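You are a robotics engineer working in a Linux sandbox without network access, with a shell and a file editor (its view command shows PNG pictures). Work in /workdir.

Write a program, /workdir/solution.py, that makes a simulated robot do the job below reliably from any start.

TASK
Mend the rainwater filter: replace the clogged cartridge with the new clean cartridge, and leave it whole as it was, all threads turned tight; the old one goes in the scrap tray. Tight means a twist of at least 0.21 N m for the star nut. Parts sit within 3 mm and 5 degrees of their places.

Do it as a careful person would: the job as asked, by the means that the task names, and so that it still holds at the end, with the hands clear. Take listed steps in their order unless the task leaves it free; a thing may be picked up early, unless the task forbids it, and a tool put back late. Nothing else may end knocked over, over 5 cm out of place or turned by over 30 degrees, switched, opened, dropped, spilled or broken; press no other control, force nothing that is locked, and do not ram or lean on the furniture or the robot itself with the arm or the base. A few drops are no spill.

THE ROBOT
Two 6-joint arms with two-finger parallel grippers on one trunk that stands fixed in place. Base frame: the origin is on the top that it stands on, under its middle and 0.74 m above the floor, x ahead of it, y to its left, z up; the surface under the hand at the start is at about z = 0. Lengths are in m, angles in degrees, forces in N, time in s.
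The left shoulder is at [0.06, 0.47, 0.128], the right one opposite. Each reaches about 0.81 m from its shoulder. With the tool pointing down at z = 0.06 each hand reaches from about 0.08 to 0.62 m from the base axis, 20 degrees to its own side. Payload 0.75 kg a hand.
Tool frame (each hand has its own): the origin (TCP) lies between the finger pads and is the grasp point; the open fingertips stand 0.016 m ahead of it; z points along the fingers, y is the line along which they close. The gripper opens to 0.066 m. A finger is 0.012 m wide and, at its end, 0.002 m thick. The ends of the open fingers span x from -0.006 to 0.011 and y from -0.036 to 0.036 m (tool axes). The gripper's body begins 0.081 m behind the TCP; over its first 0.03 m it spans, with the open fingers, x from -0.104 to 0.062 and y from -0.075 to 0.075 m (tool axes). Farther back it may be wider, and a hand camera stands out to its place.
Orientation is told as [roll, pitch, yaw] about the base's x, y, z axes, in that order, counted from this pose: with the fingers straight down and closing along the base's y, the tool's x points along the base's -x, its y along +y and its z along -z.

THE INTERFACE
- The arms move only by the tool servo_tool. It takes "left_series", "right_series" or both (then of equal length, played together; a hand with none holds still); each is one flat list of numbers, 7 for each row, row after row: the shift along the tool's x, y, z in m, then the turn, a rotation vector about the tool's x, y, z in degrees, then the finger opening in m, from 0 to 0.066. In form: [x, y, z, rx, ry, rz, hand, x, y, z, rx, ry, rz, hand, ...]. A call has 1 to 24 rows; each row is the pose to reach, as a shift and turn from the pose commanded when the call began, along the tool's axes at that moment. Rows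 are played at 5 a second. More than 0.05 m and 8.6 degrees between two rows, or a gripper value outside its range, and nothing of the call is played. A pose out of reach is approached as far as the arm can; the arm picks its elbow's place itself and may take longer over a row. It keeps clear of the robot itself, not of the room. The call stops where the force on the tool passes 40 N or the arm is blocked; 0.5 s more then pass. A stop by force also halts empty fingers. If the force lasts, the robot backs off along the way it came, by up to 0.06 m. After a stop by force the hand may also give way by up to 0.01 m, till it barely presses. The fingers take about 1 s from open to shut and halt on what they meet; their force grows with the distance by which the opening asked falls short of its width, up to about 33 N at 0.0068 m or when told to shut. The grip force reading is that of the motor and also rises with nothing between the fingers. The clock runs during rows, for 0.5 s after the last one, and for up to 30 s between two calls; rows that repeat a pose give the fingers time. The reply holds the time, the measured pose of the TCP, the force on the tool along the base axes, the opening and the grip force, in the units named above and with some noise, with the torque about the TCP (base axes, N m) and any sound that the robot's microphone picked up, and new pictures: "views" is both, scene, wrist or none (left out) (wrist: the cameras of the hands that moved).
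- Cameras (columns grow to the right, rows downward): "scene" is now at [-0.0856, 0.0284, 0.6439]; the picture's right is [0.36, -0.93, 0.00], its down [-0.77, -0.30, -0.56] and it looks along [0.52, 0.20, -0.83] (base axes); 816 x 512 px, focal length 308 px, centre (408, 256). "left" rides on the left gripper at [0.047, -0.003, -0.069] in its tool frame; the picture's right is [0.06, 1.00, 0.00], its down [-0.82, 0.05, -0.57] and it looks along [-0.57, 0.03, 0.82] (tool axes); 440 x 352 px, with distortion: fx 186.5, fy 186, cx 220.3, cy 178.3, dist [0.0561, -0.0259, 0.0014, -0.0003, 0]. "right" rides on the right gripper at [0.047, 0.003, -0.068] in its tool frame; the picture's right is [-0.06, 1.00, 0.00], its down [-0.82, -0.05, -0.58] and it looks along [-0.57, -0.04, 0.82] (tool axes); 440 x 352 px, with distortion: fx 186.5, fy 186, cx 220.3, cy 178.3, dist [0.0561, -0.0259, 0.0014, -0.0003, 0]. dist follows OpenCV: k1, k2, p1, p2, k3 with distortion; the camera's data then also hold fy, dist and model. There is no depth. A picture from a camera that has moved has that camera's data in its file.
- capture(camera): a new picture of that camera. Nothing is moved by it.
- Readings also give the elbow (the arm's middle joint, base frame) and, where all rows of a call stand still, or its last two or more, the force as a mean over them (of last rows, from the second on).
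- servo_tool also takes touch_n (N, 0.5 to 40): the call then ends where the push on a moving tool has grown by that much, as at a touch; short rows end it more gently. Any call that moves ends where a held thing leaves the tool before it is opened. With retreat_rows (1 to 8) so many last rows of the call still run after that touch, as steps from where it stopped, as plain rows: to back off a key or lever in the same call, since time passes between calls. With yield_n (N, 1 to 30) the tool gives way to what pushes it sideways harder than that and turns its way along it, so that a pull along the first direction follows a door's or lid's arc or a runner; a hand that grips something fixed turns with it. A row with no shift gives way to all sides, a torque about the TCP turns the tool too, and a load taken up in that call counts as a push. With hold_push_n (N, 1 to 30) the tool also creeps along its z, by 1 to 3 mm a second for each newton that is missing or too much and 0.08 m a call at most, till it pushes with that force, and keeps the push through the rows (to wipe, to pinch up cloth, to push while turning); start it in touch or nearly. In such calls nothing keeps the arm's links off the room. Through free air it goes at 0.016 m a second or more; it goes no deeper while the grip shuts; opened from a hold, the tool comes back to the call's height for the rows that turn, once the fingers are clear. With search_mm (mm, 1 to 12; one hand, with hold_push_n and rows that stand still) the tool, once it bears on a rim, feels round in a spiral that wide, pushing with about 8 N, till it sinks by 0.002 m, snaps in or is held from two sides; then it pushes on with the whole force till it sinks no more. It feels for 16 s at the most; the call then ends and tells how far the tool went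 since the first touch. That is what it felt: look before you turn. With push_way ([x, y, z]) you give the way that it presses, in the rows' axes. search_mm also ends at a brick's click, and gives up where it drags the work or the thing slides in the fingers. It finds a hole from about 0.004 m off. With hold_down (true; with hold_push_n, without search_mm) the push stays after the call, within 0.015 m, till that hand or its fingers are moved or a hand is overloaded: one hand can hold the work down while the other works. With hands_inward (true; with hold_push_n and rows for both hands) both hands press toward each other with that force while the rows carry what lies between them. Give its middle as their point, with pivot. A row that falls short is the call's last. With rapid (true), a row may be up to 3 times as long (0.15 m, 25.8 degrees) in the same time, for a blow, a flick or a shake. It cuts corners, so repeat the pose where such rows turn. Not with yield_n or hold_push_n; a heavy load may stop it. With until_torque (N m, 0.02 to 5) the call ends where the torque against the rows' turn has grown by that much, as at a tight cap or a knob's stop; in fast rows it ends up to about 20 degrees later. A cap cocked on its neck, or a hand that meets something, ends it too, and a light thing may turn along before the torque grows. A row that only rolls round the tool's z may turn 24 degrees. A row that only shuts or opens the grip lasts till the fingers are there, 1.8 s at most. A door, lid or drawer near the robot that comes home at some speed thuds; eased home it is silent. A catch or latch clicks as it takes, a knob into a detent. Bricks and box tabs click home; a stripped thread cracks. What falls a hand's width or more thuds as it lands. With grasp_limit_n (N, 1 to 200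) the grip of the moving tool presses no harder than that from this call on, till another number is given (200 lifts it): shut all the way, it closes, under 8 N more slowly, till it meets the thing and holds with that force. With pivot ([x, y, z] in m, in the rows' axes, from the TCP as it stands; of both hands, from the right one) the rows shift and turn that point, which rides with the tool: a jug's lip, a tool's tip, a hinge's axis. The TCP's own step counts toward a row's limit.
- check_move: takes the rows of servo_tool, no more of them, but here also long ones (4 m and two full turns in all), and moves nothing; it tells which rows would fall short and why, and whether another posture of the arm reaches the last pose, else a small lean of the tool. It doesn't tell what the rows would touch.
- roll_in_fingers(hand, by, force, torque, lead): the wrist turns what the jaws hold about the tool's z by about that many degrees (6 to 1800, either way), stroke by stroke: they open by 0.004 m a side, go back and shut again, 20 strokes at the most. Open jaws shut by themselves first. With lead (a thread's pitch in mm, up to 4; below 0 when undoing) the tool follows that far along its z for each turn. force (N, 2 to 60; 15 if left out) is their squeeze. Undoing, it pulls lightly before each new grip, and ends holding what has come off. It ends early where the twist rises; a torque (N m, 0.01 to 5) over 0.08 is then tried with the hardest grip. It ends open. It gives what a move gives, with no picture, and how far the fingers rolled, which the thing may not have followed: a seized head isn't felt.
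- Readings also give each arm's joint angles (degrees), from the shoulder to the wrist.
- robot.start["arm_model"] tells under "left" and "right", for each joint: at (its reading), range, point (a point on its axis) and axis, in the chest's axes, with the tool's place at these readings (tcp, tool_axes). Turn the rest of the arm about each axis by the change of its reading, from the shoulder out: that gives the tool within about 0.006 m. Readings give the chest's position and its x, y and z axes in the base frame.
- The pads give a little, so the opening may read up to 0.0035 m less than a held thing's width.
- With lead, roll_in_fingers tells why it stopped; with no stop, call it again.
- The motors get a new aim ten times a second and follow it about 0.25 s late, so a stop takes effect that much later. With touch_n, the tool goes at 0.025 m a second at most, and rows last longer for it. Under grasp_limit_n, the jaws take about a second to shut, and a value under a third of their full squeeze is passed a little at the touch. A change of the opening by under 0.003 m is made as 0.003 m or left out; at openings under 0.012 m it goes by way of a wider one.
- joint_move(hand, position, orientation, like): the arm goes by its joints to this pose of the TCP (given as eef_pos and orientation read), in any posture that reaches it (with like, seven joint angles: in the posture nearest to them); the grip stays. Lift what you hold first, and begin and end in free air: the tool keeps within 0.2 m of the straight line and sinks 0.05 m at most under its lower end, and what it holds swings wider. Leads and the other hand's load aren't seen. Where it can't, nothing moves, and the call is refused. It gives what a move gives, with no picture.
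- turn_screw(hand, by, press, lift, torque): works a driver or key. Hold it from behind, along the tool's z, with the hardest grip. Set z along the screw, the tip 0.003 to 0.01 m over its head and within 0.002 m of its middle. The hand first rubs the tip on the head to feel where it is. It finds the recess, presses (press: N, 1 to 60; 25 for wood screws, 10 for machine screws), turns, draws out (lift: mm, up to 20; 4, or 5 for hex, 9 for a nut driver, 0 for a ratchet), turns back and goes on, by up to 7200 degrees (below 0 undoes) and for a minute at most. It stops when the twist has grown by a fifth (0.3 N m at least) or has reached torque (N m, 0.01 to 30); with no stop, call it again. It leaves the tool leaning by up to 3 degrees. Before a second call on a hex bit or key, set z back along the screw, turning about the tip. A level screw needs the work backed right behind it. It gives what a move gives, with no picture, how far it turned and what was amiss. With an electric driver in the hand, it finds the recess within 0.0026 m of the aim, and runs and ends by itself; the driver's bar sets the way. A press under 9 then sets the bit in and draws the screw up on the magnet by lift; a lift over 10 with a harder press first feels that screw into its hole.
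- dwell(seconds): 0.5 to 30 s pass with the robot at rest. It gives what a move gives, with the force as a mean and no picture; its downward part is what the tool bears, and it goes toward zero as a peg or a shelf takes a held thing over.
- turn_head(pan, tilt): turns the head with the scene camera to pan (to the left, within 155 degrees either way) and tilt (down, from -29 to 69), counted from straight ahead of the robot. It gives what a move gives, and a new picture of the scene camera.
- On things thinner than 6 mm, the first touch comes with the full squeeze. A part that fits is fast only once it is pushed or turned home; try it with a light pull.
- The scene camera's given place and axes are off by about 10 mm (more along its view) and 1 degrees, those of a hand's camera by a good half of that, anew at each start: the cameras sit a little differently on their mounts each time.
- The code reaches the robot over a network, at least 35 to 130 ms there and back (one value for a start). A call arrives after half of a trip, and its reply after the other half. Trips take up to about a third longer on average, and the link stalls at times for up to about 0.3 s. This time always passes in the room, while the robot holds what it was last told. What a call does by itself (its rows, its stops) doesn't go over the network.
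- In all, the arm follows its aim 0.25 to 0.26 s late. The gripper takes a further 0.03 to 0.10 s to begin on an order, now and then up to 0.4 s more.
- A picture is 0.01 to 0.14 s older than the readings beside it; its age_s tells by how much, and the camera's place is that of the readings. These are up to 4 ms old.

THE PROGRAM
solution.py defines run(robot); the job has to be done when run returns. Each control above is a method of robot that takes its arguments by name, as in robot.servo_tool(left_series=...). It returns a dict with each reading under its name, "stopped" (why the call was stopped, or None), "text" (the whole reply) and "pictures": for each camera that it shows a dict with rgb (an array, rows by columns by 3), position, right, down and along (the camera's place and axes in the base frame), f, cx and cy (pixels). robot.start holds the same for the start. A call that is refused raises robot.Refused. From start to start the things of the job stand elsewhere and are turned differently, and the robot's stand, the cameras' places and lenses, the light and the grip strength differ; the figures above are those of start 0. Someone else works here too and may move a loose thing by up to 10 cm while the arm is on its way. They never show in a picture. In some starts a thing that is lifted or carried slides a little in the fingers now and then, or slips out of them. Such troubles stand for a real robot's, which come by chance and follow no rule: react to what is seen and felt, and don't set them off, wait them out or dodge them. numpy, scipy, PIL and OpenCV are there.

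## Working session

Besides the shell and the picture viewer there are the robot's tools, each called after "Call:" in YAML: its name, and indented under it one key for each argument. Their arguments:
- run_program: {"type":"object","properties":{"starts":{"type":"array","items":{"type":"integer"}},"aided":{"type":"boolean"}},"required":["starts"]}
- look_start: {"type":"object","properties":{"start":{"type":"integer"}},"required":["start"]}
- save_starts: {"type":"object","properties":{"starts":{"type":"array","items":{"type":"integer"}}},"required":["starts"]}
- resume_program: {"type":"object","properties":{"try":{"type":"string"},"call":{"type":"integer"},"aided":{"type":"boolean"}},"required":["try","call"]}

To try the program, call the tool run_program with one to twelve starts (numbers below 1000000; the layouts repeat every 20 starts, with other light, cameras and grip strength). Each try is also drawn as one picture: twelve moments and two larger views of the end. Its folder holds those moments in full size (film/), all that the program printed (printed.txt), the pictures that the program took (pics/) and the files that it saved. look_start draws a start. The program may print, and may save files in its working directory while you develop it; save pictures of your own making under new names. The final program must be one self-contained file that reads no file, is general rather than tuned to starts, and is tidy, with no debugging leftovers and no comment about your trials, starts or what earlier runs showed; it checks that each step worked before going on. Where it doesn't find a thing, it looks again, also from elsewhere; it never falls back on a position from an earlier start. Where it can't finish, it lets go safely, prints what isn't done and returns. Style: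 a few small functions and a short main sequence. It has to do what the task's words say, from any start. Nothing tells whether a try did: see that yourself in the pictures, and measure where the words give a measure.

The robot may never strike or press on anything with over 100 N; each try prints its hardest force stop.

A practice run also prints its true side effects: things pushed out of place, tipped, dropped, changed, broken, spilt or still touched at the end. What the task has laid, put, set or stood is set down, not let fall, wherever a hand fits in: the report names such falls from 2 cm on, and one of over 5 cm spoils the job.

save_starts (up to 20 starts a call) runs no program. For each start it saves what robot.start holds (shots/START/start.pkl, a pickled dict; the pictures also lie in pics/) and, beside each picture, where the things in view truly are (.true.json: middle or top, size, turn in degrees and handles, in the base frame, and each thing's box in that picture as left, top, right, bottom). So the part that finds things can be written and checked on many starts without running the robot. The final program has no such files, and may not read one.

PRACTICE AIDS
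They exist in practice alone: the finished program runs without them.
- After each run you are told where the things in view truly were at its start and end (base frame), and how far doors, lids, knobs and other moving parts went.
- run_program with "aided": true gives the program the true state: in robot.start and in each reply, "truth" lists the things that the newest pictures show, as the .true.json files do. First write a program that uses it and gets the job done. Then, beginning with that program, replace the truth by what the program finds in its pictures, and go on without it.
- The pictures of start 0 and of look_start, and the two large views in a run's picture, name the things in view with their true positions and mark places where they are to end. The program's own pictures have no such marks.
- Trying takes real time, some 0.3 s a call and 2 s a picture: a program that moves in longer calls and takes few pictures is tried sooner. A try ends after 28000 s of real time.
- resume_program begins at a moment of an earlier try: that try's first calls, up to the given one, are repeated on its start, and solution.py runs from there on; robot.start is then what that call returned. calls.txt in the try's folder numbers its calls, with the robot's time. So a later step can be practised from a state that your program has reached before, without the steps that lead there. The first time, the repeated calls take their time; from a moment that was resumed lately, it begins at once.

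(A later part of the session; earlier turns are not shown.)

```bash
cd /workdir && cat src/e_job.py src/dev.py
```

```text
# ---------------------------------------------------------------- finding things

def find_filter(bench):
    """Finds the filter in the head's picture and sets that camera right by it."""
    for pan in (0, 20, -20):
        view = bench.overview(pan)
        for foot in likely_filters(view):
            for _ in range(3):
                bench.put_filter(foot)
                match = match_landmarks(view, bench.parts, spread(12, 1.5), windows=(9, 7, 5, 4, 3, 2, 2))
                foot = at_height(upright(match.motion() @ foot), 0)
            dbg('filter', match.share, match.count, bench.base.pose[:2, 3] * 1000, yaw_of(foot) / DEG, match.step * U)  #dev
            if match.share > 0.65:
                bench.head_error = inv(view.pose) @ inv(match.motion()) @ view.pose
                return
    raise Failed("the filter is not to be seen")


def other_views(bench, near):
    """Views from the head, turned this way and that, and then from the hands."""
    for pan in (0, 20, -20):
        yield bench.overview(pan)
    for arm in sorted(bench.arms, key=lambda arm: apart(arm.rest, near)):
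        way = (near[:3, 3] - arm.shoulder) * [1, 1, 0]
        above = arm.shoulder * [1, 1, 0] + way * np.clip(norm(way), 0.25, 0.44) / norm(way) + UP * 0.28
        for heading in (0, 100, -100):
            bench.travel(arm, arm.facing(above, heading * DEG))
            yield bench.look(arm)
        bench.travel(arm, arm.rest)


def spot_part(bench, view, part, reach, fallen):
    return seek_tray(view) if part is bench.tray else bench.seek(view, part, reach, fallen)


def find(bench, part):
    """Looks everywhere for a loose part."""
    known = part.pose is not None
    for view in other_views(bench, part.pose if known else bench.base.pose):
        back = known and part.seat is not None and part.at_seat() and len(part.missed) < 2
        pose = match_at_seat(bench, view, part, 0.75) if back else None
        if pose is None:
            pose = spot_part(bench, view, part, 0.45, known)
        if pose is not None:
            part.pose, part.fixed = pose, False
            dbg('found', part.name, pose[:3, 3] * 1000, pose[:3, 2], tru(part.name))  #dev
            return
    raise Failed(f"the {part.name} is not to be seen")


def survey(bench):
    """Notes which loose parts have been moved and where the table is bare."""
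    view = bench.overview()
    for part in bench.parts:
        if part.on_table() and not part.fixed and not part.fallen():
            pose = spot_part(bench, view, part, 0.13, False)
            dbg('survey', part.name, None if pose is None else step_to(pose, part.pose) * U)  #dev
            if pose is not None and apart(pose, part.pose) > 0.02:
                part.pose = pose
    bench.map_table(view)


def calibrate(bench, arm, nut):
    """Learns where the hand's camera sits by the fingers, and where the hand is by the filter."""
    way = (arm.shoulder - nut.seat[:3, 3]) * [1, 1, 0]
    above = nut.seat[:3, 3] + way / norm(way) * 0.04 + UP * 0.085
    for heading in (0, 35, -35):
        bench.travel(arm, arm.facing(above, heading * DEG))
        shots = []
        for opening in (0.02, 0.04, OPEN):
            arm.set_grip(opening)
            picture = arm.picture()
            shots.append((View(picture, inv(arm.told) @ camera_pose(picture)), arm.opening))
        arm.mount = find_mount(shots)
        if arm.mount is not None:
            view = arm.view()
            match = seek_landmarks(view, bench.parts, arm.camera_doubt(), nut)
            if match:
                arm.learn(view, match)
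                break
    else:
        raise Failed(f"the {arm.side} hand's camera does not make out the filter")
    for heading in (60, -60):
        arm.move(arm.facing(above - UP * 0.02, heading * DEG))
        view = arm.view()
        match = seek_landmarks(view, bench.parts, arm.camera_doubt(), nut)
        dbg('calibrate', match and (match.share, match.count, match.step * U))  #dev
        if match:
            arm.learn(view, match)


def get_ready(bench):
    for arm in bench.arms:
        arm.move(at_height(arm.pose, 0.32))
        arm.move(arm.rest)
    find_filter(bench)
    for arm, nut in zip(bench.arms, bench.nuts):
        calibrate(bench, arm, nut)
        bench.travel(arm, arm.rest)
    find(bench, bench.tray)
    find(bench, bench.new)
    survey(bench)
    for part in (bench.cover, bench.strainer):
        grip = choose_grip(bench, part, None)
        part.spot = bench.free_spot(grip.arm, part, inv(grip.tool) @ part.pose)[1]


def best_match(bench, view, part, guesses, doubt, enough=0.6):
    """The pose that fits best near the guesses, or None. The first guess is the likeliest."""
    found = []
    for guess in guesses:
        found += [match_part(view, part, bench.parts, twirled(guess, angle * DEG), doubt, windows=(5, 4, 3, 2, 2))
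                  for angle in ((0, 20, -20) if part in bench.nuts else (0,))]
        if max(match.merit for match in found) > 0.85:
            break
    best = max(found, key=lambda match: match.merit - norm((match.pose - guesses[0])[:3, 2:] * [0.7, 8]))
    dbg('merit', part.name, np.array([m.merit for m in found])[:8], best.merit)  #dev
    return best.pose if best.merit > enough else None


def match_at_seat(bench, view, part, enough=0.6):
    """The pose of a part that is in its place, or hangs askew over it; or None."""
    seat = pose_of(part.seat[:3, 3], upright(part.pose)[:3, :3])
    if part in bench.nuts:
        return best_match(bench, view, part, [raised(seat, rise) for rise in (0, 0.004, 0.008)],
                          spread([0.7, 0.7, 2], [0.3, 0.3, 8]), enough)
    foot = seat @ pose_of(-UP * part.height)
    tips = [angle * DEG * np.r_[way, 0] for angle in (6, 12, 18) for way in ring(1)[::9]]
    guesses = [nudged(foot, np.r_[UP * 0.04 * norm(tip), tip]) @ pose_of(UP * part.height) for tip in tips]
    return best_match(bench, view, part, [seat, *guesses], spread(1.5, 1.5), enough)


def check_loose(bench, arm, part):
    """Measures a part that the hand is over; it may have been moved, have fallen, or sit askew."""
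    view = bench.look(arm)
    pose = match_at_seat(bench, view, part) if part.at_seat() else bench.seek(view, part, 0.13)
    dbg('standing', part.name, None if pose is None else (step_to(pose, part.pose) * U, pose[:3, 3] * 1000, pose[:3, 2]), tru(part.name))  #dev
    if pose is None:
        part.missed.append(part.pose)
        raise Lost(f"the {part.name} is not where it was")
    part.pose, part.missed = pose, []


def check_hold(bench, arm):
    """Measures how the held part lies in the fingers; it may have slid or tipped between them."""
    view, part = bench.look(arm), arm.held
    axes, own = np.kron(np.eye(2), arm.pose[:3, :3]), np.r_[0, 0, 0, part.pose[:3, 2]]
    doubt = axes @ spread([1, 0.5, 1.5], [0.3, 0.7, 1]) @ axes.T + np.outer(own, own) * (part in bench.nuts) * 0.02
    guesses = [raised(arm.pose @ pose_of(0, turn([0, tip * DEG, 0])) @ arm.hold, -slide)
               for tip in (0, 8, -8) for slide in (0, 0.005, 0.01)]
    pose = best_match(bench, view, part, guesses, doubt, 0.5)
    dbg('hold', part.name, None if pose is None else (step_to(pose, part.pose) * U, pose[:3, 3] * 1000, tilt_of(pose) / DEG), tru(part.name))  #dev
    if pose is not None:
        part.pose, arm.hold = pose, inv(arm.pose) @ pose
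    return pose is not None


# ---------------------------------------------------------------- handling parts

PAD = np.array([0.0025, 0, 0.006])
Grip = namedtuple("Grip", "cost arm lean tool goal")


def places_for(part, goal):
    """The poses that a part may end in: the cover keeps its way round, the rest may be turned."""
    return [goal] if part.period == np.pi and goal is part.seat else part.spins(goal)


def grip_poses(part, lean):
    """Where a hand that leans so far toward its camera can grip a part. It comes at a fallen part
    from the side of the knob, with the fingertips clear of the table."""
    leaning = FINGERS_DOWN @ turn([0, -lean, 0])
    if not part.fallen():
        return [pose @ pose_of(0, leaning) for pose in part.spins(part.pose)]
    knob, axis = apply(part.pose, UP * (part.corners[:, 2].max() - 0.005)), part.pose[:3, 2]
    knob[2] = max(knob[2], 0.015)
    ways = [np.arctan2(axis[1], axis[0])] if axis[2] > -0.9 else np.arange(0, 360, 15) * DEG
    return [pose_of(knob, turn(UP * (way + np.pi * (lean > 0))) @ leaning) @ pose_of(-PAD) for way in ways]


def grip_option(bench, arm, part, goal, lean):
    """The best grip with this arm and lean, or None."""
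    taking = bench.easiest(arm, grip_poses(part, lean), part)
    if taking is None:
        return None
    hold = inv(taking[1]) @ part.pose
    if goal is None:
        leaving = bench.free_spot(arm, part, hold)
    else:
        leaving = bench.easiest(arm, [place @ inv(hold) for place in places_for(part, goal)], part)
    dbg('grip', part.name, arm.side, lean / DEG, taking[0], leaving and leaving[0])  #dev
    steep = abs(lean) if not part.fallen() else 0.5 * (tilt_of(part.pose) - abs(lean))
    return leaving and Grip(taking[0] + leaving[0] + 0.07 * steep, arm, lean, taking[1], goal)


def choose_grip(bench, part, goal):
    """A grip that serves to bring the part to the goal, or else to stand it on a free spot."""
    arms = [bench.arms[bench.nuts.index(part)]] if part in bench.nuts else bench.arms
    plans = [(goal, (0,) if part.period else (0, 12, 24)), (None, (12, 24, 36))]
    for aim, leans in [(None, (-40, -30, -15, 30, 42))] if part.fallen() else plans:
        grips = [grip_option(bench, arm, part, aim, lean * DEG) for arm in arms for lean in leans]
        if any(grips):
            return min(filter(None, grips), key=lambda grip: grip.cost)
    raise Failed(f"the {part.name} is out of reach")


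def close_on(arm, part):
    arm.set_grip(0)
    if abs(arm.opening - part.width) > 0.005:
        raise Lost(f"the fingers missed the {part.name}")


def let_go(arm, part):
    arm.held = None
    arm.set_grip(min(part.width + 0.022, OPEN))
    arm.move(raised(arm.pose, 0.045), 0.01)


def lift(bench, arm, part):
    """Raises a gripped part, which the fingers have centred, clear of what it stood on."""
    arm.held, arm.hold, part.fixed = part, inv(arm.pose) @ part.pose, False
    arm.hold[1, 3] = 0
    arm.update()
    check_hold(bench, arm)
    if arm.move(raised(arm.pose, CLEAR if part.on_table() else part.depth + CLEAR), 0.005):
        let_go(arm, part)
        raise Mishap(f"the {part.name} does not come free")
    check_hold(bench, arm)


def reach_for(bench, part, goal):
    """Brings an open hand over a part, following it if it has moved; tells the grip to take."""
    for _ in range(5):
        planned, grip = part.pose, choose_grip(bench, part, goal)
        for other in set(bench.arms) - {grip.arm}:
            bench.retire(other)
        grip.arm.grip = part.width + 0.024
        bench.travel(grip.arm, raised(grip.tool, 0.07 if part.fallen() else 0.045))
        check_loose(bench, grip.arm, part)
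        tool = min(grip_poses(part, grip.lean), key=lambda tool: norm(tool - grip.tool))
        if norm(step_to(tool, grip.tool) * [1, 1, 1, 0.03, 0.03, 0.03]) < 0.012 and part.pose[:3, 2] @ planned[:3, 2] > 0.9:
            return grip._replace(tool=tool)
    raise Lost(f"the {part.name} is not where it seemed")


def take(bench, part, goal=None):
    """Picks a part up, with an arm that can also bring it to the goal."""
    survey(bench)
    if part in bench.nuts and part.at_seat():
        arm = unscrew(bench, part)
        lift(bench, arm, part)
        return arm
    grip = reach_for(bench, part, goal)
    arm, fallen = grip.arm, part.fallen()
    arm.move(raised(grip.tool, 0.008), 0.008, touch_n=15)
    arm.settle(raised(grip.tool, 0.008), 0.0012)
    arm.move(grip.tool, 0.004)
    close_on(arm, part)
    lift(bench, arm, part)
    if fallen or grip.goal is not goal:
        park(bench, arm)
        raise Mishap(f"the {part.name} had to be put within reach, upright")
    return arm


def lower(arm, goal):
    """Lowers the held part toward a pose until something bears it."""
    stalls = 0
    for _ in range(8):
        before = arm.pose[2, 3]
        arm.move(raised(goal, -0.006) @ inv(arm.hold), 0.0025, touch_n=5 + 3 * stalls)
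        stalls = stalls + 1 if arm.pose[2, 3] > before - 0.002 else 0
        dbg('lower', (arm.held.pose[2, 3] - goal[2, 3]) * 1000, arm.reply[arm.side + '_ft_force'])  #dev
        if arm.held.pose[2, 3] < goal[2, 3] + 0.0015 or stalls == 2:
            return


def carry_over(bench, arm, places, height):
    """Brings the held part over the easiest of these places, and tells which that is."""
    option = bench.easiest(arm, [place @ inv(arm.hold) for place in places], arm.held)
    if option is None:
        raise Mishap(f"the {arm.held.name} lies too badly in the fingers")
    place = option[1] @ arm.hold
    bench.travel(arm, raised(option[1], height))
    check_hold(bench, arm)
    return place


def set_down(bench, arm, place):
    """Stands the held part at the place that it hangs over."""
    part = arm.held
    arm.move(raised(place, 0.012) @ inv(arm.hold), 0.01, touch_n=12)
    check_hold(bench, arm)
    lower(arm, place)
    if part.pose[2, 3] > place[2, 3] + 0.012:
        raise Mishap(f"something is in the way of the {part.name}")
    part.pose = at_height(part.pose if part.fallen() else upright(part.pose), place[2, 3])
    let_go(arm, part)
    check_loose(bench, arm, part)


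def park(bench, arm):
    option, arm.held.spot = bench.free_spot(arm, arm.held, arm.hold), None
    if option is None:
        raise Failed(f"there is no room for the {arm.held.name}")
    set_down(bench, arm, carry_over(bench, arm, [option[1]], 0.025))


def take_off(bench, part):
    park(bench, take(bench, part))


def scrap(bench, part):
    """Stands a part in the middle of the tray, which may be moved meanwhile."""
    arm = take(bench, part, raised(bench.tray.pose, 0.004 + part.height))
    for _ in range(4):
        place = carry_over(bench, arm, part.spins(raised(bench.tray.pose, 0.004 + part.height)), 0.055)
        tray = best_match(bench, bench.look(arm), bench.tray, [bench.tray.pose], spread([8, 8, 2], [1, 1, 5]))
        if tray is not None and apart(tray, part.pose) < 0.025:
            return set_down(bench, arm, place)
        find(bench, bench.tray)
    raise Mishap("the tray is not where it seemed")


def sits(part, pose, height):
    miss = step_to(part.pose, pose)
    return norm(miss[:2]) < 0.004 and abs(miss[2]) < height and norm(miss[3:5]) < 5 * DEG


def line_up(bench, arm, place):
    """Holds the part just over its close fit, straight above its place."""
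    above = raised(place, arm.held.fit + 0.006)
    if not arm.reaches(above @ inv(arm.hold)):
        raise Mishap(f"the {arm.held.name} lies too badly in the fingers")
    arm.move(above @ inv(arm.hold), 0.004, touch_n=15)
    if not check_hold(bench, arm):
        raise Mishap(f"the {arm.held.name} is not to be seen in the fingers")
    arm.settle(above @ inv(arm.hold), 0.0007)


def put_in(bench, part):
    """Seats a part in the filter, and lets go only when it is right down."""
    arm = take(bench, part, part.seat)
    place = carry_over(bench, arm, places_for(part, part.seat), part.depth + CLEAR)
    if arm.move(raised(place, part.depth + CLEAR - 0.005) @ inv(arm.hold)):
        raise Mishap(f"the {part.name} met something")
    for _ in range(5):
        line_up(bench, arm, place)
        lower(arm, place)
        if check_hold(bench, arm) and sits(part, place, 0.004):
            part.pose = place
            let_go(arm, part)
            check_loose(bench, arm, part)
            if not sits(part, place, 0.004):
                raise Mishap(f"the {part.name} sits askew")
            part.pose, part.fixed = at_height(upright(part.pose), place[2, 3]), True
            return
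    raise Mishap(f"the {part.name} does not go in")


# ---------------------------------------------------------------- the nuts

PITCH = 0.00125
STROKE = 240 * DEG
TIGHT = 0.36


def grip_nut(arm, nut, heading):
    """Grips a nut on its stud across two flats, with the wrist rolled near this heading."""
    tools = [pose @ pose_of(0, FINGERS_DOWN) for pose in nut.spins(nut.pose)]
    tool = min(tools, key=lambda tool: abs(arm.heading(tool) - heading))
    arm.roll(-arm.swing(tool))
    arm.settle(tool, 0.0012)
    close_on(arm, nut)


def turn_nut(arm, nut, angle, **options):
    before = arm.pose
    stopped = arm.roll(angle, **options)
    turned = arm.heading(before) - arm.heading(arm.pose)
    nut.pose = raised(spun(nut.pose, -turned), -turned * PITCH / (2 * np.pi))
    return stopped


def unscrew(bench, nut):
    """Undoes a nut stroke by stroke; ends with it loose in the fingers."""
    arm = bench.arms[bench.nuts.index(nut)]
    arm.grip = nut.width + 0.018
    bench.travel(arm, arm.facing(nut.pose[:3, 3] + UP * 0.04, -STROKE / 2))
    nut.fixed = False
    check_loose(bench, arm, nut)
    nut.pose = pose_of([*nut.seat[:2, 3], max(nut.pose[2, 3], nut.seat[2, 3])], upright(nut.pose)[:3, :3])
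    arm.move(arm.facing(nut.pose[:3, 3] + UP * 0.006, arm.heading(arm.pose)), 0.008, touch_n=15)
    for _ in range(16):
        grip_nut(arm, nut, -STROKE / 2)
        turn_nut(arm, nut, -STROKE)
        hold = inv(arm.pose) @ nut.pose
        if nut.pose[2, 3] > nut.seat[2, 3] + 0.0055 and arm.tug():
            nut.pose = arm.pose @ hold
            return arm
        arm.set_grip(nut.width + 0.016)
    raise Mishap(f"the {nut.name} does not come off")


def start_thread(bench, arm, nut):
    """Sets the held nut on its stud and turns it until it holds against a tug."""
    for _ in range(5):
        tool = arm.facing(nut.seat[:3, 3], STROKE / 2)
        place = pose_of(nut.seat[:3, 3], upright(tool @ arm.hold)[:3, :3])
        carry_over(bench, arm, [place], nut.depth + CLEAR)
        if tilt_of(pose_of(0, FINGERS_DOWN) @ arm.hold) > 4 * DEG or norm(arm.hold[:2, 3]) > 0.003:
            raise Mishap(f"the {nut.name} lies too badly in the fingers")
        line_up(bench, arm, place)
        lower(arm, raised(place, 0.007))
        if check_hold(bench, arm) and sits(nut, raised(place, 0.007), 0.004):
            arm.roll(STROKE, until_torque=0.2)
            pose = nut.pose
            if not arm.tug():
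                arm.held, nut.pose = None, pose_of(nut.seat[:3, 3] + UP * 0.007, upright(pose)[:3, :3])
                return
        arm.move(raised(arm.pose, 0.01))
    raise Mishap(f"the {nut.name} does not take the thread")


def tighten(arm, nut, idle):
    """Turns on in small steps until the twist, less that of idle turning, is tight."""
    for _ in range(12):
        if arm.heading(arm.pose) < -155 * DEG:
            break
        turn_nut(arm, nut, 8 * DEG)
        dbg('twist', arm.twist(), idle, arm.heading(arm.pose) / DEG)  #dev
        if arm.twist() - idle > TIGHT:
            return True
    return False


def screw_on(bench, nut):
    arm = take(bench, nut, nut.seat)
    start_thread(bench, arm, nut)
    idle = [arm.twist()]
    for _ in range(18):
        arm.set_grip(nut.width + 0.016)
        nut.pose = at_height(nut.pose, max(nut.pose[2, 3], nut.seat[2, 3]))
        grip_nut(arm, nut, STROKE / 2)
        if not turn_nut(arm, nut, STROKE, until_torque=0.13):
            idle.append(arm.twist())
        elif tighten(arm, nut, np.clip(np.median(idle), 0, 0.15)):
            let_go(arm, nut)
            arm.move(arm.facing(arm.pose[:3, 3]))
            check_loose(bench, arm, nut)
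            if not sits(nut, nut.seat, 0.003):
                raise Mishap(f"the {nut.name} is tight before it is down")
            nut.pose, nut.fixed = pose_of(nut.seat[:3, 3], upright(nut.pose)[:3, :3]), True
            return
    raise Mishap(f"the {nut.name} does not come tight")


# ---------------------------------------------------------------- the job

def free_hands(bench, part):
    """After a mishap: sets down what is held and takes the hands out of the way."""
    for arm in bench.arms:
        if arm.held:
            if arm.held.at_seat():
                arm.move(raised(arm.held.seat, arm.held.depth + CLEAR) @ pose_of(0, arm.held.pose[:3, :3])
                         @ inv(arm.hold), 0.005)
            park(bench, arm)
        elif apart(arm.pose, arm.rest) > 0.03:
            let_go(arm, part)


def persist(bench, step, part):
    """Does one step, and after a mishap finds the part and tries again."""
    troubled = False
    for _ in range(12):
        try:
            if troubled:
                free_hands(bench, part)
                if isinstance(troubled, Lost):
                    find(bench, part)
            return step(bench, part)
        except Mishap as mishap:
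            print(f"{mishap}; trying again")
            dbg('MISHAP', mishap, tru(part.name))  #dev
            troubled = mishap
    raise Failed(str(troubled))


def give_up(bench, part):
    try:
        free_hands(bench, part)
        bench.overview()
    except (Failed, Mishap) as trouble:
        print(f"The hands are not clear: {trouble}.")


def run(robot):
    bench = Bench(robot)
    steps = [*((take_off, part) for part in (*bench.nuts, bench.cover, bench.strainer)), (scrap, bench.old),
             *((put_in, part) for part in (bench.new, bench.strainer, bench.cover)),
             *((screw_on, nut) for nut in bench.nuts)]
    try:
        get_ready(bench)
        while steps:
            checkpoint((bench, len(steps)))  #dev
            persist(bench, *steps[0])
            steps.pop(0)
        survey(bench)
        print("The filter is whole and tight; the clogged cartridge is in the scrap tray.")
    except (Failed, Mishap) as trouble:
        dbg('STOPPED', trouble)  #dev
        print(f"Stopped: {trouble}. Not done:",
              "; ".join(f"{step.__name__.replace('_', ' ')} the {part.name}" for step, part in steps))
        give_up(bench, steps[0][1] if steps else bench.cover)

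# ================= development wrapper
import pickle, traceback, time, base64
np.set_printoptions(suppress=True, linewidth=200, precision=2)
U = np.repeat([1000, 1 / DEG], 3)
LINES = []; SHOTS = []; STATES = {}
class Rec:
    def __init__(s, robot): s.r = robot; s.start = robot.start; s.Refused = robot.Refused; s.log = []; s.truth = {}; s.n = globals().get('N0', 0)
    def __reduce__(s): return (type(None), ())
    def __getattr__(s, k):
        if k.startswith('__'): raise AttributeError(k)
        def f(**a):
            s.n += 1
            o = getattr(s.r, k)(**a); s.log.append((k, a, o))
            if o.get('truth'): s.truth = o['truth']
            ex = [l for l in o['text'].split('\n') if l.split(':')[0] not in KEYS and 'joints allow' not in l and 'mean' not in l.split(':')[0]]
            if (ex or o['stopped']) and k != 'capture': dbg('  >', k, [e[:110] for e in ex] or o['stopped'])
            s.t = o.get('time_s', getattr(s, '__dict__').get('t', 0))
            return o
        return f
KEYS = {h + k for h in ('left_', 'right_') for k in ('eef_pos', 'orientation', 'ft_force', 'torque', 'opening', 'finger_force', 'joint angles', 'elbow')} | {'time_s', 'chest position', 'chest axes', 'head pan, tilt'}
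REC = None
def dbg(*a): LINES.append(f"[{REC.n} {REC.__dict__.get('t', 0)}] " + ' '.join(f'{x:.3g}' if isinstance(x, float) else str(x) for x in a))
def tru(*names): return [(t.get('centre'), t['yaw'], t.get('tilt')) for t in REC.truth if any(n.replace('left ', '').replace('right ', '') in t['name'] for n in names)]
def dbg_map(b, view):
    h = (b.gaps(None, True) == 0).sum(2) * CELL; im = np.dstack([h * 1500, b.bare * 90, b.clutter * 200]).clip(0, 255).astype(np.uint8)[::-1, ::-1]
    im = cv2.resize(im, (816, 512), interpolation=0); cv2.imwrite(f'm{REC.n:04d}.jpg', np.hstack([overlay(view, b.parts, 1), im]))
def overlay(view, parts, s=2):
    im = cv2.resize(view.rgb[..., ::-1].copy(), None, fx=s, fy=s, interpolation=cv2.INTER_CUBIC)
    for p in parts:
        o = seen_outline(view, p, parts)
        if not len(o): continue
        for u in (view.pixels(o[:, :3]) + .5) * s - .5: cv2.circle(im, (int(u[0] * 16), int(u[1] * 16)), 14, (0, 255, 0) if p.fixed else (255, 0, 255), -1, cv2.LINE_AA, 4)
    return im
def shot(view, parts, tag=''): cv2.imwrite(f'o{REC.n:04d}{tag}.jpg', overlay(view, parts)); SHOTS.append((REC.n, view.pose, [(p.name, p.pose, p.fixed) for p in parts]))
def checkpoint(obj): STATES[REC.n] = dumps(obj); dbg('checkpoint')
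import io
class _P(pickle.Pickler):
    def persistent_id(s, o): return o.__name__ if isinstance(o, type) and globals().get(o.__name__) is o and o.__module__ == Rec.__module__ else 'REC' if isinstance(o, Rec) else None
class _U(pickle.Unpickler):
    def persistent_load(s, k): return globals()[k]
def dumps(o): f = io.BytesIO(); _P(f).dump(o); return f.getvalue()
def loads(b): return _U(io.BytesIO(b)).load()
def run(robot):
    global REC
    REC = Rec(robot)
    try: experiment(REC)
    except Exception: dbg(traceback.format_exc()); print(traceback.format_exc()[-300:])
    finally:
        open('dbg.txt', 'w').write('\n'.join(LINES) + '\n')
        pickle.dump(SHOTS, open('shots.pkl', 'wb'))
        pickle.dump(STATES, open('states.pkl', 'wb'))
        strip = lambda o: {**o, 'pictures': {k: {a: b for a, b in v.items() if a != 'rgb'} for k, v in o.get('pictures', {}).items()}}
        pickle.dump((strip(robot.start), [(k, a, strip(o)) for k, a, o in REC.log]), open('log.pkl', 'wb'))
```

```bash
cd /workdir && ls && cat t13.py hs.py sub.py build.py d.sh slides.py; ls runs
```

```text
ba.py
build.py
cal2.pkl
d.sh
dims.py
e.py
e1.py
e2.py
e3.py
e4.py
e5.py
e6.py
e7.py
e8.py
e9.py
e_common.py
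full.py
geo.py
hs.py
kin.py
mont.py
mounts.pkl
mv.py
ov
p1.py
pics
rd.py
runs
shots
slides.py
solution.py
src
src_012
src_016
src_old
start0
sub.py
t1.py
t10.py
t11.py
t12.py
t13.py
t14.py
t15.py
t16.py
t17.py
t18.py
t19.py
t2.py
t20.py
t21.py
t22.py
t3.py
t4.py
t5.py
t6.py
t7.py
t8.py
t9.py
trk.py
v
from dims import *
import time
S.dbg=lambda *a:0
S.dbg_map=lambda *a:0
class R:
    def __init__(s,st):s.start=st
ims=[]
for s in range(20):
    st=pickle.load(open(f'shots/{s}/start.pkl','rb'));p=pickle.load(open(f'ov/{s}.pkl','rb'))['pictures']['scene']
    b=Bench(R(st));b.overview=lambda pan=0:View(p,camera_pose(p)@b.head_error)
    find_filter(b);v=b.overview()
    for part in (b.tray,b.new): part.pose=spot_part(b,v,part,.45)
    T={t['name']:t for t in pickle.load(open(f'ov/{s}.pkl','rb'))['truth']}
    for a in b.arms:a.errors[6:8]=b.base.pose[:2,3]-T['filter cover']['centre'][:2]
    b.map_table(v);o=[]
    #(f'{a[1][:7]} {a[2][0]} {a[3].round()} {a[5]*1000:.0f}') if a[0]=='spot' else 0
    t=time.time()
    for part in (b.cover,b.strainer):
        arm,hold=choose_grip(b,part,None);part.spot=b.free_spot(arm,part,hold)[1]
    for part in (*b.nuts,b.cover,b.strainer):
        arm,hold=choose_grip(b,part,None);c,part.pose=b.free_spot(arm,part,hold);o.append(f'{arm.side[0]}{tilt_of(pose_of(0,FINGERS_DOWN)@hold)/DEG:.0f} {(part.pose[:2,3]*100).round()} {c*1000:.0f}');part.spot=None;part.fixed=False
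    for part,goal in ((b.old,raised(b.tray.pose,.083)),(b.new,b.new.seat),(b.strainer,b.strainer.seat),(b.cover,b.cover.seat)):
        arm,hold=choose_grip(b,part,goal);t=(part.pose if part is b.old else part.seat)
        o.append(f'{arm.side[0]}{tilt_of(pose_of(0,FINGERS_DOWN)@hold)/DEG:.0f} {b.easiest(arm,[p@inv(hold) for p in part.spins(t)],part)[0]*1000:.0f}')
        if part is b.old:part.pose=goal
    print(s,*o,sep=' | ')
    im=overlay(v,b.parts,1)
    for u in v.pixels(GRID[b.clutter]): cv2.circle(im,(int(u[0]),int(u[1])),1,(0,0,255),-1)
    for u in v.pixels(GRID[b.bare]): cv2.circle(im,(int(u[0]),int(u[1])),0,(0,255,0),-1)
    for part in (*b.nuts,b.cover,b.strainer): cv2.fillConvexPoly(im,cv2.convexHull(v.pixels(apply(part.pose,part.corners)).astype(np.int32)),(255,0,255))
    ims.append(im[80:500,120:780])
mont(ims,4,s=.55,names=list(range(20)))
"""offline access to the wrist shots of aided runs"""
import solution as S
from solution import *
from mont import mont
import glob,re,os,copy
S.dbg=lambda *a:0
def cases(run,kind):
    d=f'runs/{run}'
    st,log=pickle.load(open(d+'/log.pkl','rb'));shots={n:(p,parts) for n,p,parts in pickle.load(open(d+'/shots.pkl','rb'))}
    states=pickle.load(open(d+'/states.pkl','rb'));b=loads(states[min(states)])[0]
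    files={};k=0;pics=sorted(glob.glob(d+'/pics/*.png'))[3:]
    for n,(c,a,o) in enumerate(log,1):
        for cam in o['pictures']: files[n]=(pics[k],cam);k+=1
    for l in open(d+'/dbg.txt'):
        m=re.match(r'\[(\d+) \S+\] '+kind+r' (left nut|right nut|cover|strainer|clogged cartridge|clean cartridge)',l)
        if not m:continue
        n=int(m[1]);f,cam=files[n];assert cam in f
        pic={**log[n-1][2]['pictures'][cam],'rgb':cv2.imread(f)[...,::-1]};arm=b.arms[cam=='right']
        v=View(pic,shots[n][0]);arm.pose=v.pose@inv(arm.mount)
        op=[o[cam+'_opening'] for c,a,o in log[:n] if cam+'_opening' in o][-1];blind_fingers(v,arm.pose,op)
        P={p.name:p for p in (b.base,b.cover,b.strainer,b.old,b.new,*b.nuts,b.tray)}
        for name,pose,fixed in shots[n][1]:P[name].pose,P[name].fixed=pose,fixed
        part=P[m[2]];T=[o['truth'] for c,a,o in log[:n] if o.get('truth')][-1]
        T=[t for t in T if m[2].split()[-1] in t['name'] and ('cartr' not in m[2] or m[2] in t['name'])]
        T=min(T,key=lambda t:norm(np.array(t['centre'][:2])-part.pose[:2,3]),default=None)
        yield n,b,arm,v,part,T
def head_views(run):
    """(call, bench as of the last checkpoint before, view, truth)"""
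    d=f'runs/{run}'
    st,log=pickle.load(open(d+'/log.pkl','rb'));states=pickle.load(open(d+'/states.pkl','rb'))
    k=0;pics=sorted(glob.glob(d+'/pics/*.png'))[3:]
    for n,(c,a,o) in enumerate(log,1):
        for cam in o['pictures']:
            f=pics[k];k+=1
            if cam=='scene' and any(s<=n for s in states):
                b=loads(states[max(s for s in states if s<=n)])[0]
                pic={**o['pictures'][cam],'rgb':cv2.imread(f)[...,::-1]}
                yield n,b,View(pic,camera_pose(pic)@b.head_error),o.get('truth')
def fresh(b):
    """the parts of an old bench, remade with the present models"""
    for k,new in dict(cover=make_cover(),strainer=make_strainer(),old=make_cartridge("clogged cartridge"),new=make_cartridge("clean cartridge")).items():
        o=getattr(b,k);new.pose,new.seat,new.spot,new.fixed=o.pose,o.seat,o.spot,o.fixed;setattr(b,k,new)
    for i,o in enumerate(b.nuts):
        new=make_nut(o.name);new.pose,new.seat,new.spot,new.fixed=o.pose,o.seat,o.spot,o.fixed;b.nuts[i]=new
    return b
def all_views(run):
    """(call, camera, bench, view, truth) for every head picture and every look"""
    d=f'runs/{run}'
    st,log=pickle.load(open(d+'/log.pkl','rb'));states=pickle.load(open(d+'/states.pkl','rb'))
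    shots={n:(p,parts) for n,p,parts in pickle.load(open(d+'/shots.pkl','rb'))}
    k=0;pics=sorted(glob.glob(d+'/pics/*.png'))[3:];op={}
    for n,(c,a,o) in enumerate(log,1):
        op.update({s:o[s+'_opening'] for s in('left','right') if s+'_opening' in o})
        for cam in o['pictures']:
            f=pics[k];k+=1
            if not any(s<=n for s in states) or (cam!='scene' and n not in shots):continue
            def make(f=f,cam=cam,n=n,o=o,op=dict(op)):
                b=fresh(loads(states[max(s for s in states if s<=n)])[0])
                pic={**o['pictures'][cam],'rgb':cv2.imread(f)[...,::-1]}
                P={p.name:p for p in (b.base,b.cover,b.strainer,b.old,b.new,*b.nuts,b.tray)}
                m=max(s for s in shots if s<=n)
                if m>=max(s for s in states if s<=n):
                    for name,pose,fixed in shots[m][1]:P[name].pose,P[name].fixed=pose,fixed
                if cam=='scene':v=View(pic,camera_pose(pic)@b.head_error)
                else:
                    arm=b.arms[cam=='right'];v=View(pic,shots[n][0]);arm.pose=v.pose@inv(arm.mount);blind_fingers(v,arm.pose,op[cam])
                return b,v
            yield n,cam,make,o.get('truth') or []
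def crop(v,part,pose,b,size=200,s=None):
    c=v.pixels(apply(pose,part.corners.mean(0)));r=max(25,1.5*np.ptp(v.pixels(apply(pose,part.corners)),axis=0).max()/2);s=size/2/r
    M=np.array([[s,0,size/2-s*c[0]],[0,s,size/2-s*c[1]]]);im=cv2.warpAffine(v.rgb[...,::-1].copy(),M,(size,size),flags=cv2.INTER_CUBIC)
    for u in v.pixels(seen_outline(v,part.at(pose),[p for p in b.parts if p is not part])[:,:3])*s+M[:,2]:cv2.circle(im,(int(u[0]*16),int(u[1]*16)),12,(255,0,255) if part.colour!='red' else (255,255,0),-1,cv2.LINE_AA,4)
    return im
def sub(f,a,b):
    f='src/'+{'a':'a_geometry','b':'b_vision','c':'c_arm','d':'d_bench','e':'e_job','dev':'dev'}.get(f,f)+'.py'
    s=open(f).read(); assert s.count(a)==1,(f,a,s.count(a)); open(f,'w').write(s.replace(a,b))
def between(f,a,z,b):
    f='src/'+{'a':'a_geometry','b':'b_vision','c':'c_arm','d':'d_bench','e':'e_job','dev':'dev'}.get(f,f)+'.py'
    s=open(f).read(); assert s.count(a)==1,(f,a,s.count(a)); i=s.index(a); j=s.index(z,i+1) if z else len(s); open(f,'w').write(s[:i]+b+s[j:])
#!/usr/bin/env python3
"""build.py final | build.py exp.py [run_dir call]"""
import sys,glob,pickle,base64
s=''.join(open(f).read() for f in sorted(glob.glob('src/[a-z]_*.py')))
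if sys.argv[1]!='final':
    s=s.replace('def run(robot):','def real_run(robot):')+open('src/dev.py').read()
    if len(sys.argv)>2: s+='N0=%s\n'%sys.argv[-1]+'STATE=base64.b64decode(%r)\n'%base64.b64encode(pickle.load(open(sys.argv[2]+'/states.pkl','rb'))[int(sys.argv[3])])
    s+=open(sys.argv[1]).read()
if sys.argv[1]=='final': s=''.join(l for l in s.splitlines(True) if not l.rstrip().endswith('#dev'))
open('solution.py','w').write(s.rstrip()+'\n');compile(s,'solution.py','exec')
#!/bin/bash
# d.sh run_start from to [pattern to drop]
awk -v a=${2:-0} -v b=${3:-99999} '{n=substr($1,2)+0; if(n>=a&&n<=b)print}' runs/$1/dbg.txt | grep -v "${4:-look \|settle\|survey}" | sed 's/; the commanded pose.*//; s/array//g; s/  */ /g; s/\[ /[/g; s/ \]/]/g; s/stopped in row/row/; s/the force on the tool changed by as much as was asked/touch/; s/servo_tool//' | cut -c1-230
"""slides.py run : in-hand slides seen by check_hold, and drops"""
import sys,re,glob
for d in sorted(glob.glob(f'runs/{sys.argv[1]}_start*'),key=lambda s:int(s.split('start')[1])):
    out=[]
    for l in open(d+'/dbg.txt'):
        m=re.match(r'\[(\d+) [\d.]+\] hold (.*?) \(array\(\[(.*?)\]',l)
        if m:
            v=[float(x) for x in m[3].split(',')]
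            if abs(v[2])>2.5 or abs(v[3])>2.5 or abs(v[4])>2.5 or abs(v[0])>2.5 or abs(v[1])>2.5: out.append(f'{m[1]}:{m[2]} {v[0]:.0f},{v[1]:.0f},{v[2]:.0f}|{v[3]:.0f},{v[4]:.0f}')
        m=re.match(r'\[(\d+) [\d.]+\] hold (.*?) None',l)
        if m: out.append(f'{m[1]}:{m[2]} None')
        if 'MISHAP' in l: out.append(l.split()[0][1:]+'!'+l.split('MISHAP')[1].split('[')[0][:40])
    print(d[5:],'; '.join(out[:14]))
002_start0
003_start0
003_start1
003_start11
003_start18
003_start2
003_start7
004_start0
005_start0
006_start0
007_start0
008_start0
009_start0
010_start0
011_start0
012_start1
012_start11
012_start5
012_start7
013_start0
013_start1
013_start2
013_start3
013_start4
013_start5
013_start6
013_start7
013_start8
013_start9
014_start10
014_start11
014_start12
014_start13
014_start14
014_start15
014_start16
014_start17
014_start18
014_start19
015_start0
015_start1
015_start14
015_start19
015_start2
015_start3
015_start4
015_start5
015_start6
015_start7
015_start8
015_start9
016_start10
016_start11
016_start12
016_start13
016_start14
016_start19
016_start2
016_start3
016_start4
016_start6
016_start7
016_start8
```

```bash
cd /workdir; cat t19.py
```

```text
"""t19.py run... : the search for fallen parts in every picture that shows one"""
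from hs import *
import sys,time
from multiprocessing import Pool
def job(run):
    out=[];last={}
    for n,cam,make,T in all_views(run):
        for t in T:
            if (t.get('tilt') or 0)>45 and t['centre'][2]<.06 and any(k in t['name'] for k in('nut','cartr','strai','cover')):
                b,v=make();c=np.array(t['centre'])
                key=(cam,t['name'],*(v.pose[:3,3]*50).round(),*(v.pose[:3,2]*10).round(),*(c*100).round())
                if key in last or not v.shows(v.pixels(c))[0] or (cam!='scene' and norm(c-v.pose[:3,3])>(.2 if 'nut' in t['name'] else .35)):continue
                last[key]=1
                part=min([p for p in b.parts if (p.name.split()[-1] in t['name'] and 'cartr' not in p.name) or p.name==t['name']],key=lambda p:norm(p.pose[:2,3]-c[:2])+p.fixed)
                if any(a.held is part for a in b.arms):continue
                part.pose=part.resting(upright(part.pose));L=[];S.dbg=lambda *a:L.append(a);t0=time.time()
                pose=b.seek(v,part,0.45);dt=time.time()-t0
                mid=None if pose is None else apply(pose,(part.corners.min(0)+part.corners.max(0))/2)
                txt=f"{run[1:3]}_{run[9:]} {n}{cam[0]} m{L[-1][2] or 0:.2f} t{L[-1][3] or 0:.0f}/{t['tilt']}"
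                im=crop(v,part,S.BEST,b,220)
                out.append((im,txt,f"{txt} err {None if mid is None else ((mid-c)*1000).round()} {dt:.1f}s {L[-1][4]}"))
    return out
if __name__=='__main__':
    R=sum(Pool(2).map(job,sys.argv[1:]),[])
    for r in R:print(r[2].split('s [')[0])
    mont([r[0] for r in R],7,names=[r[1] for r in R])
```

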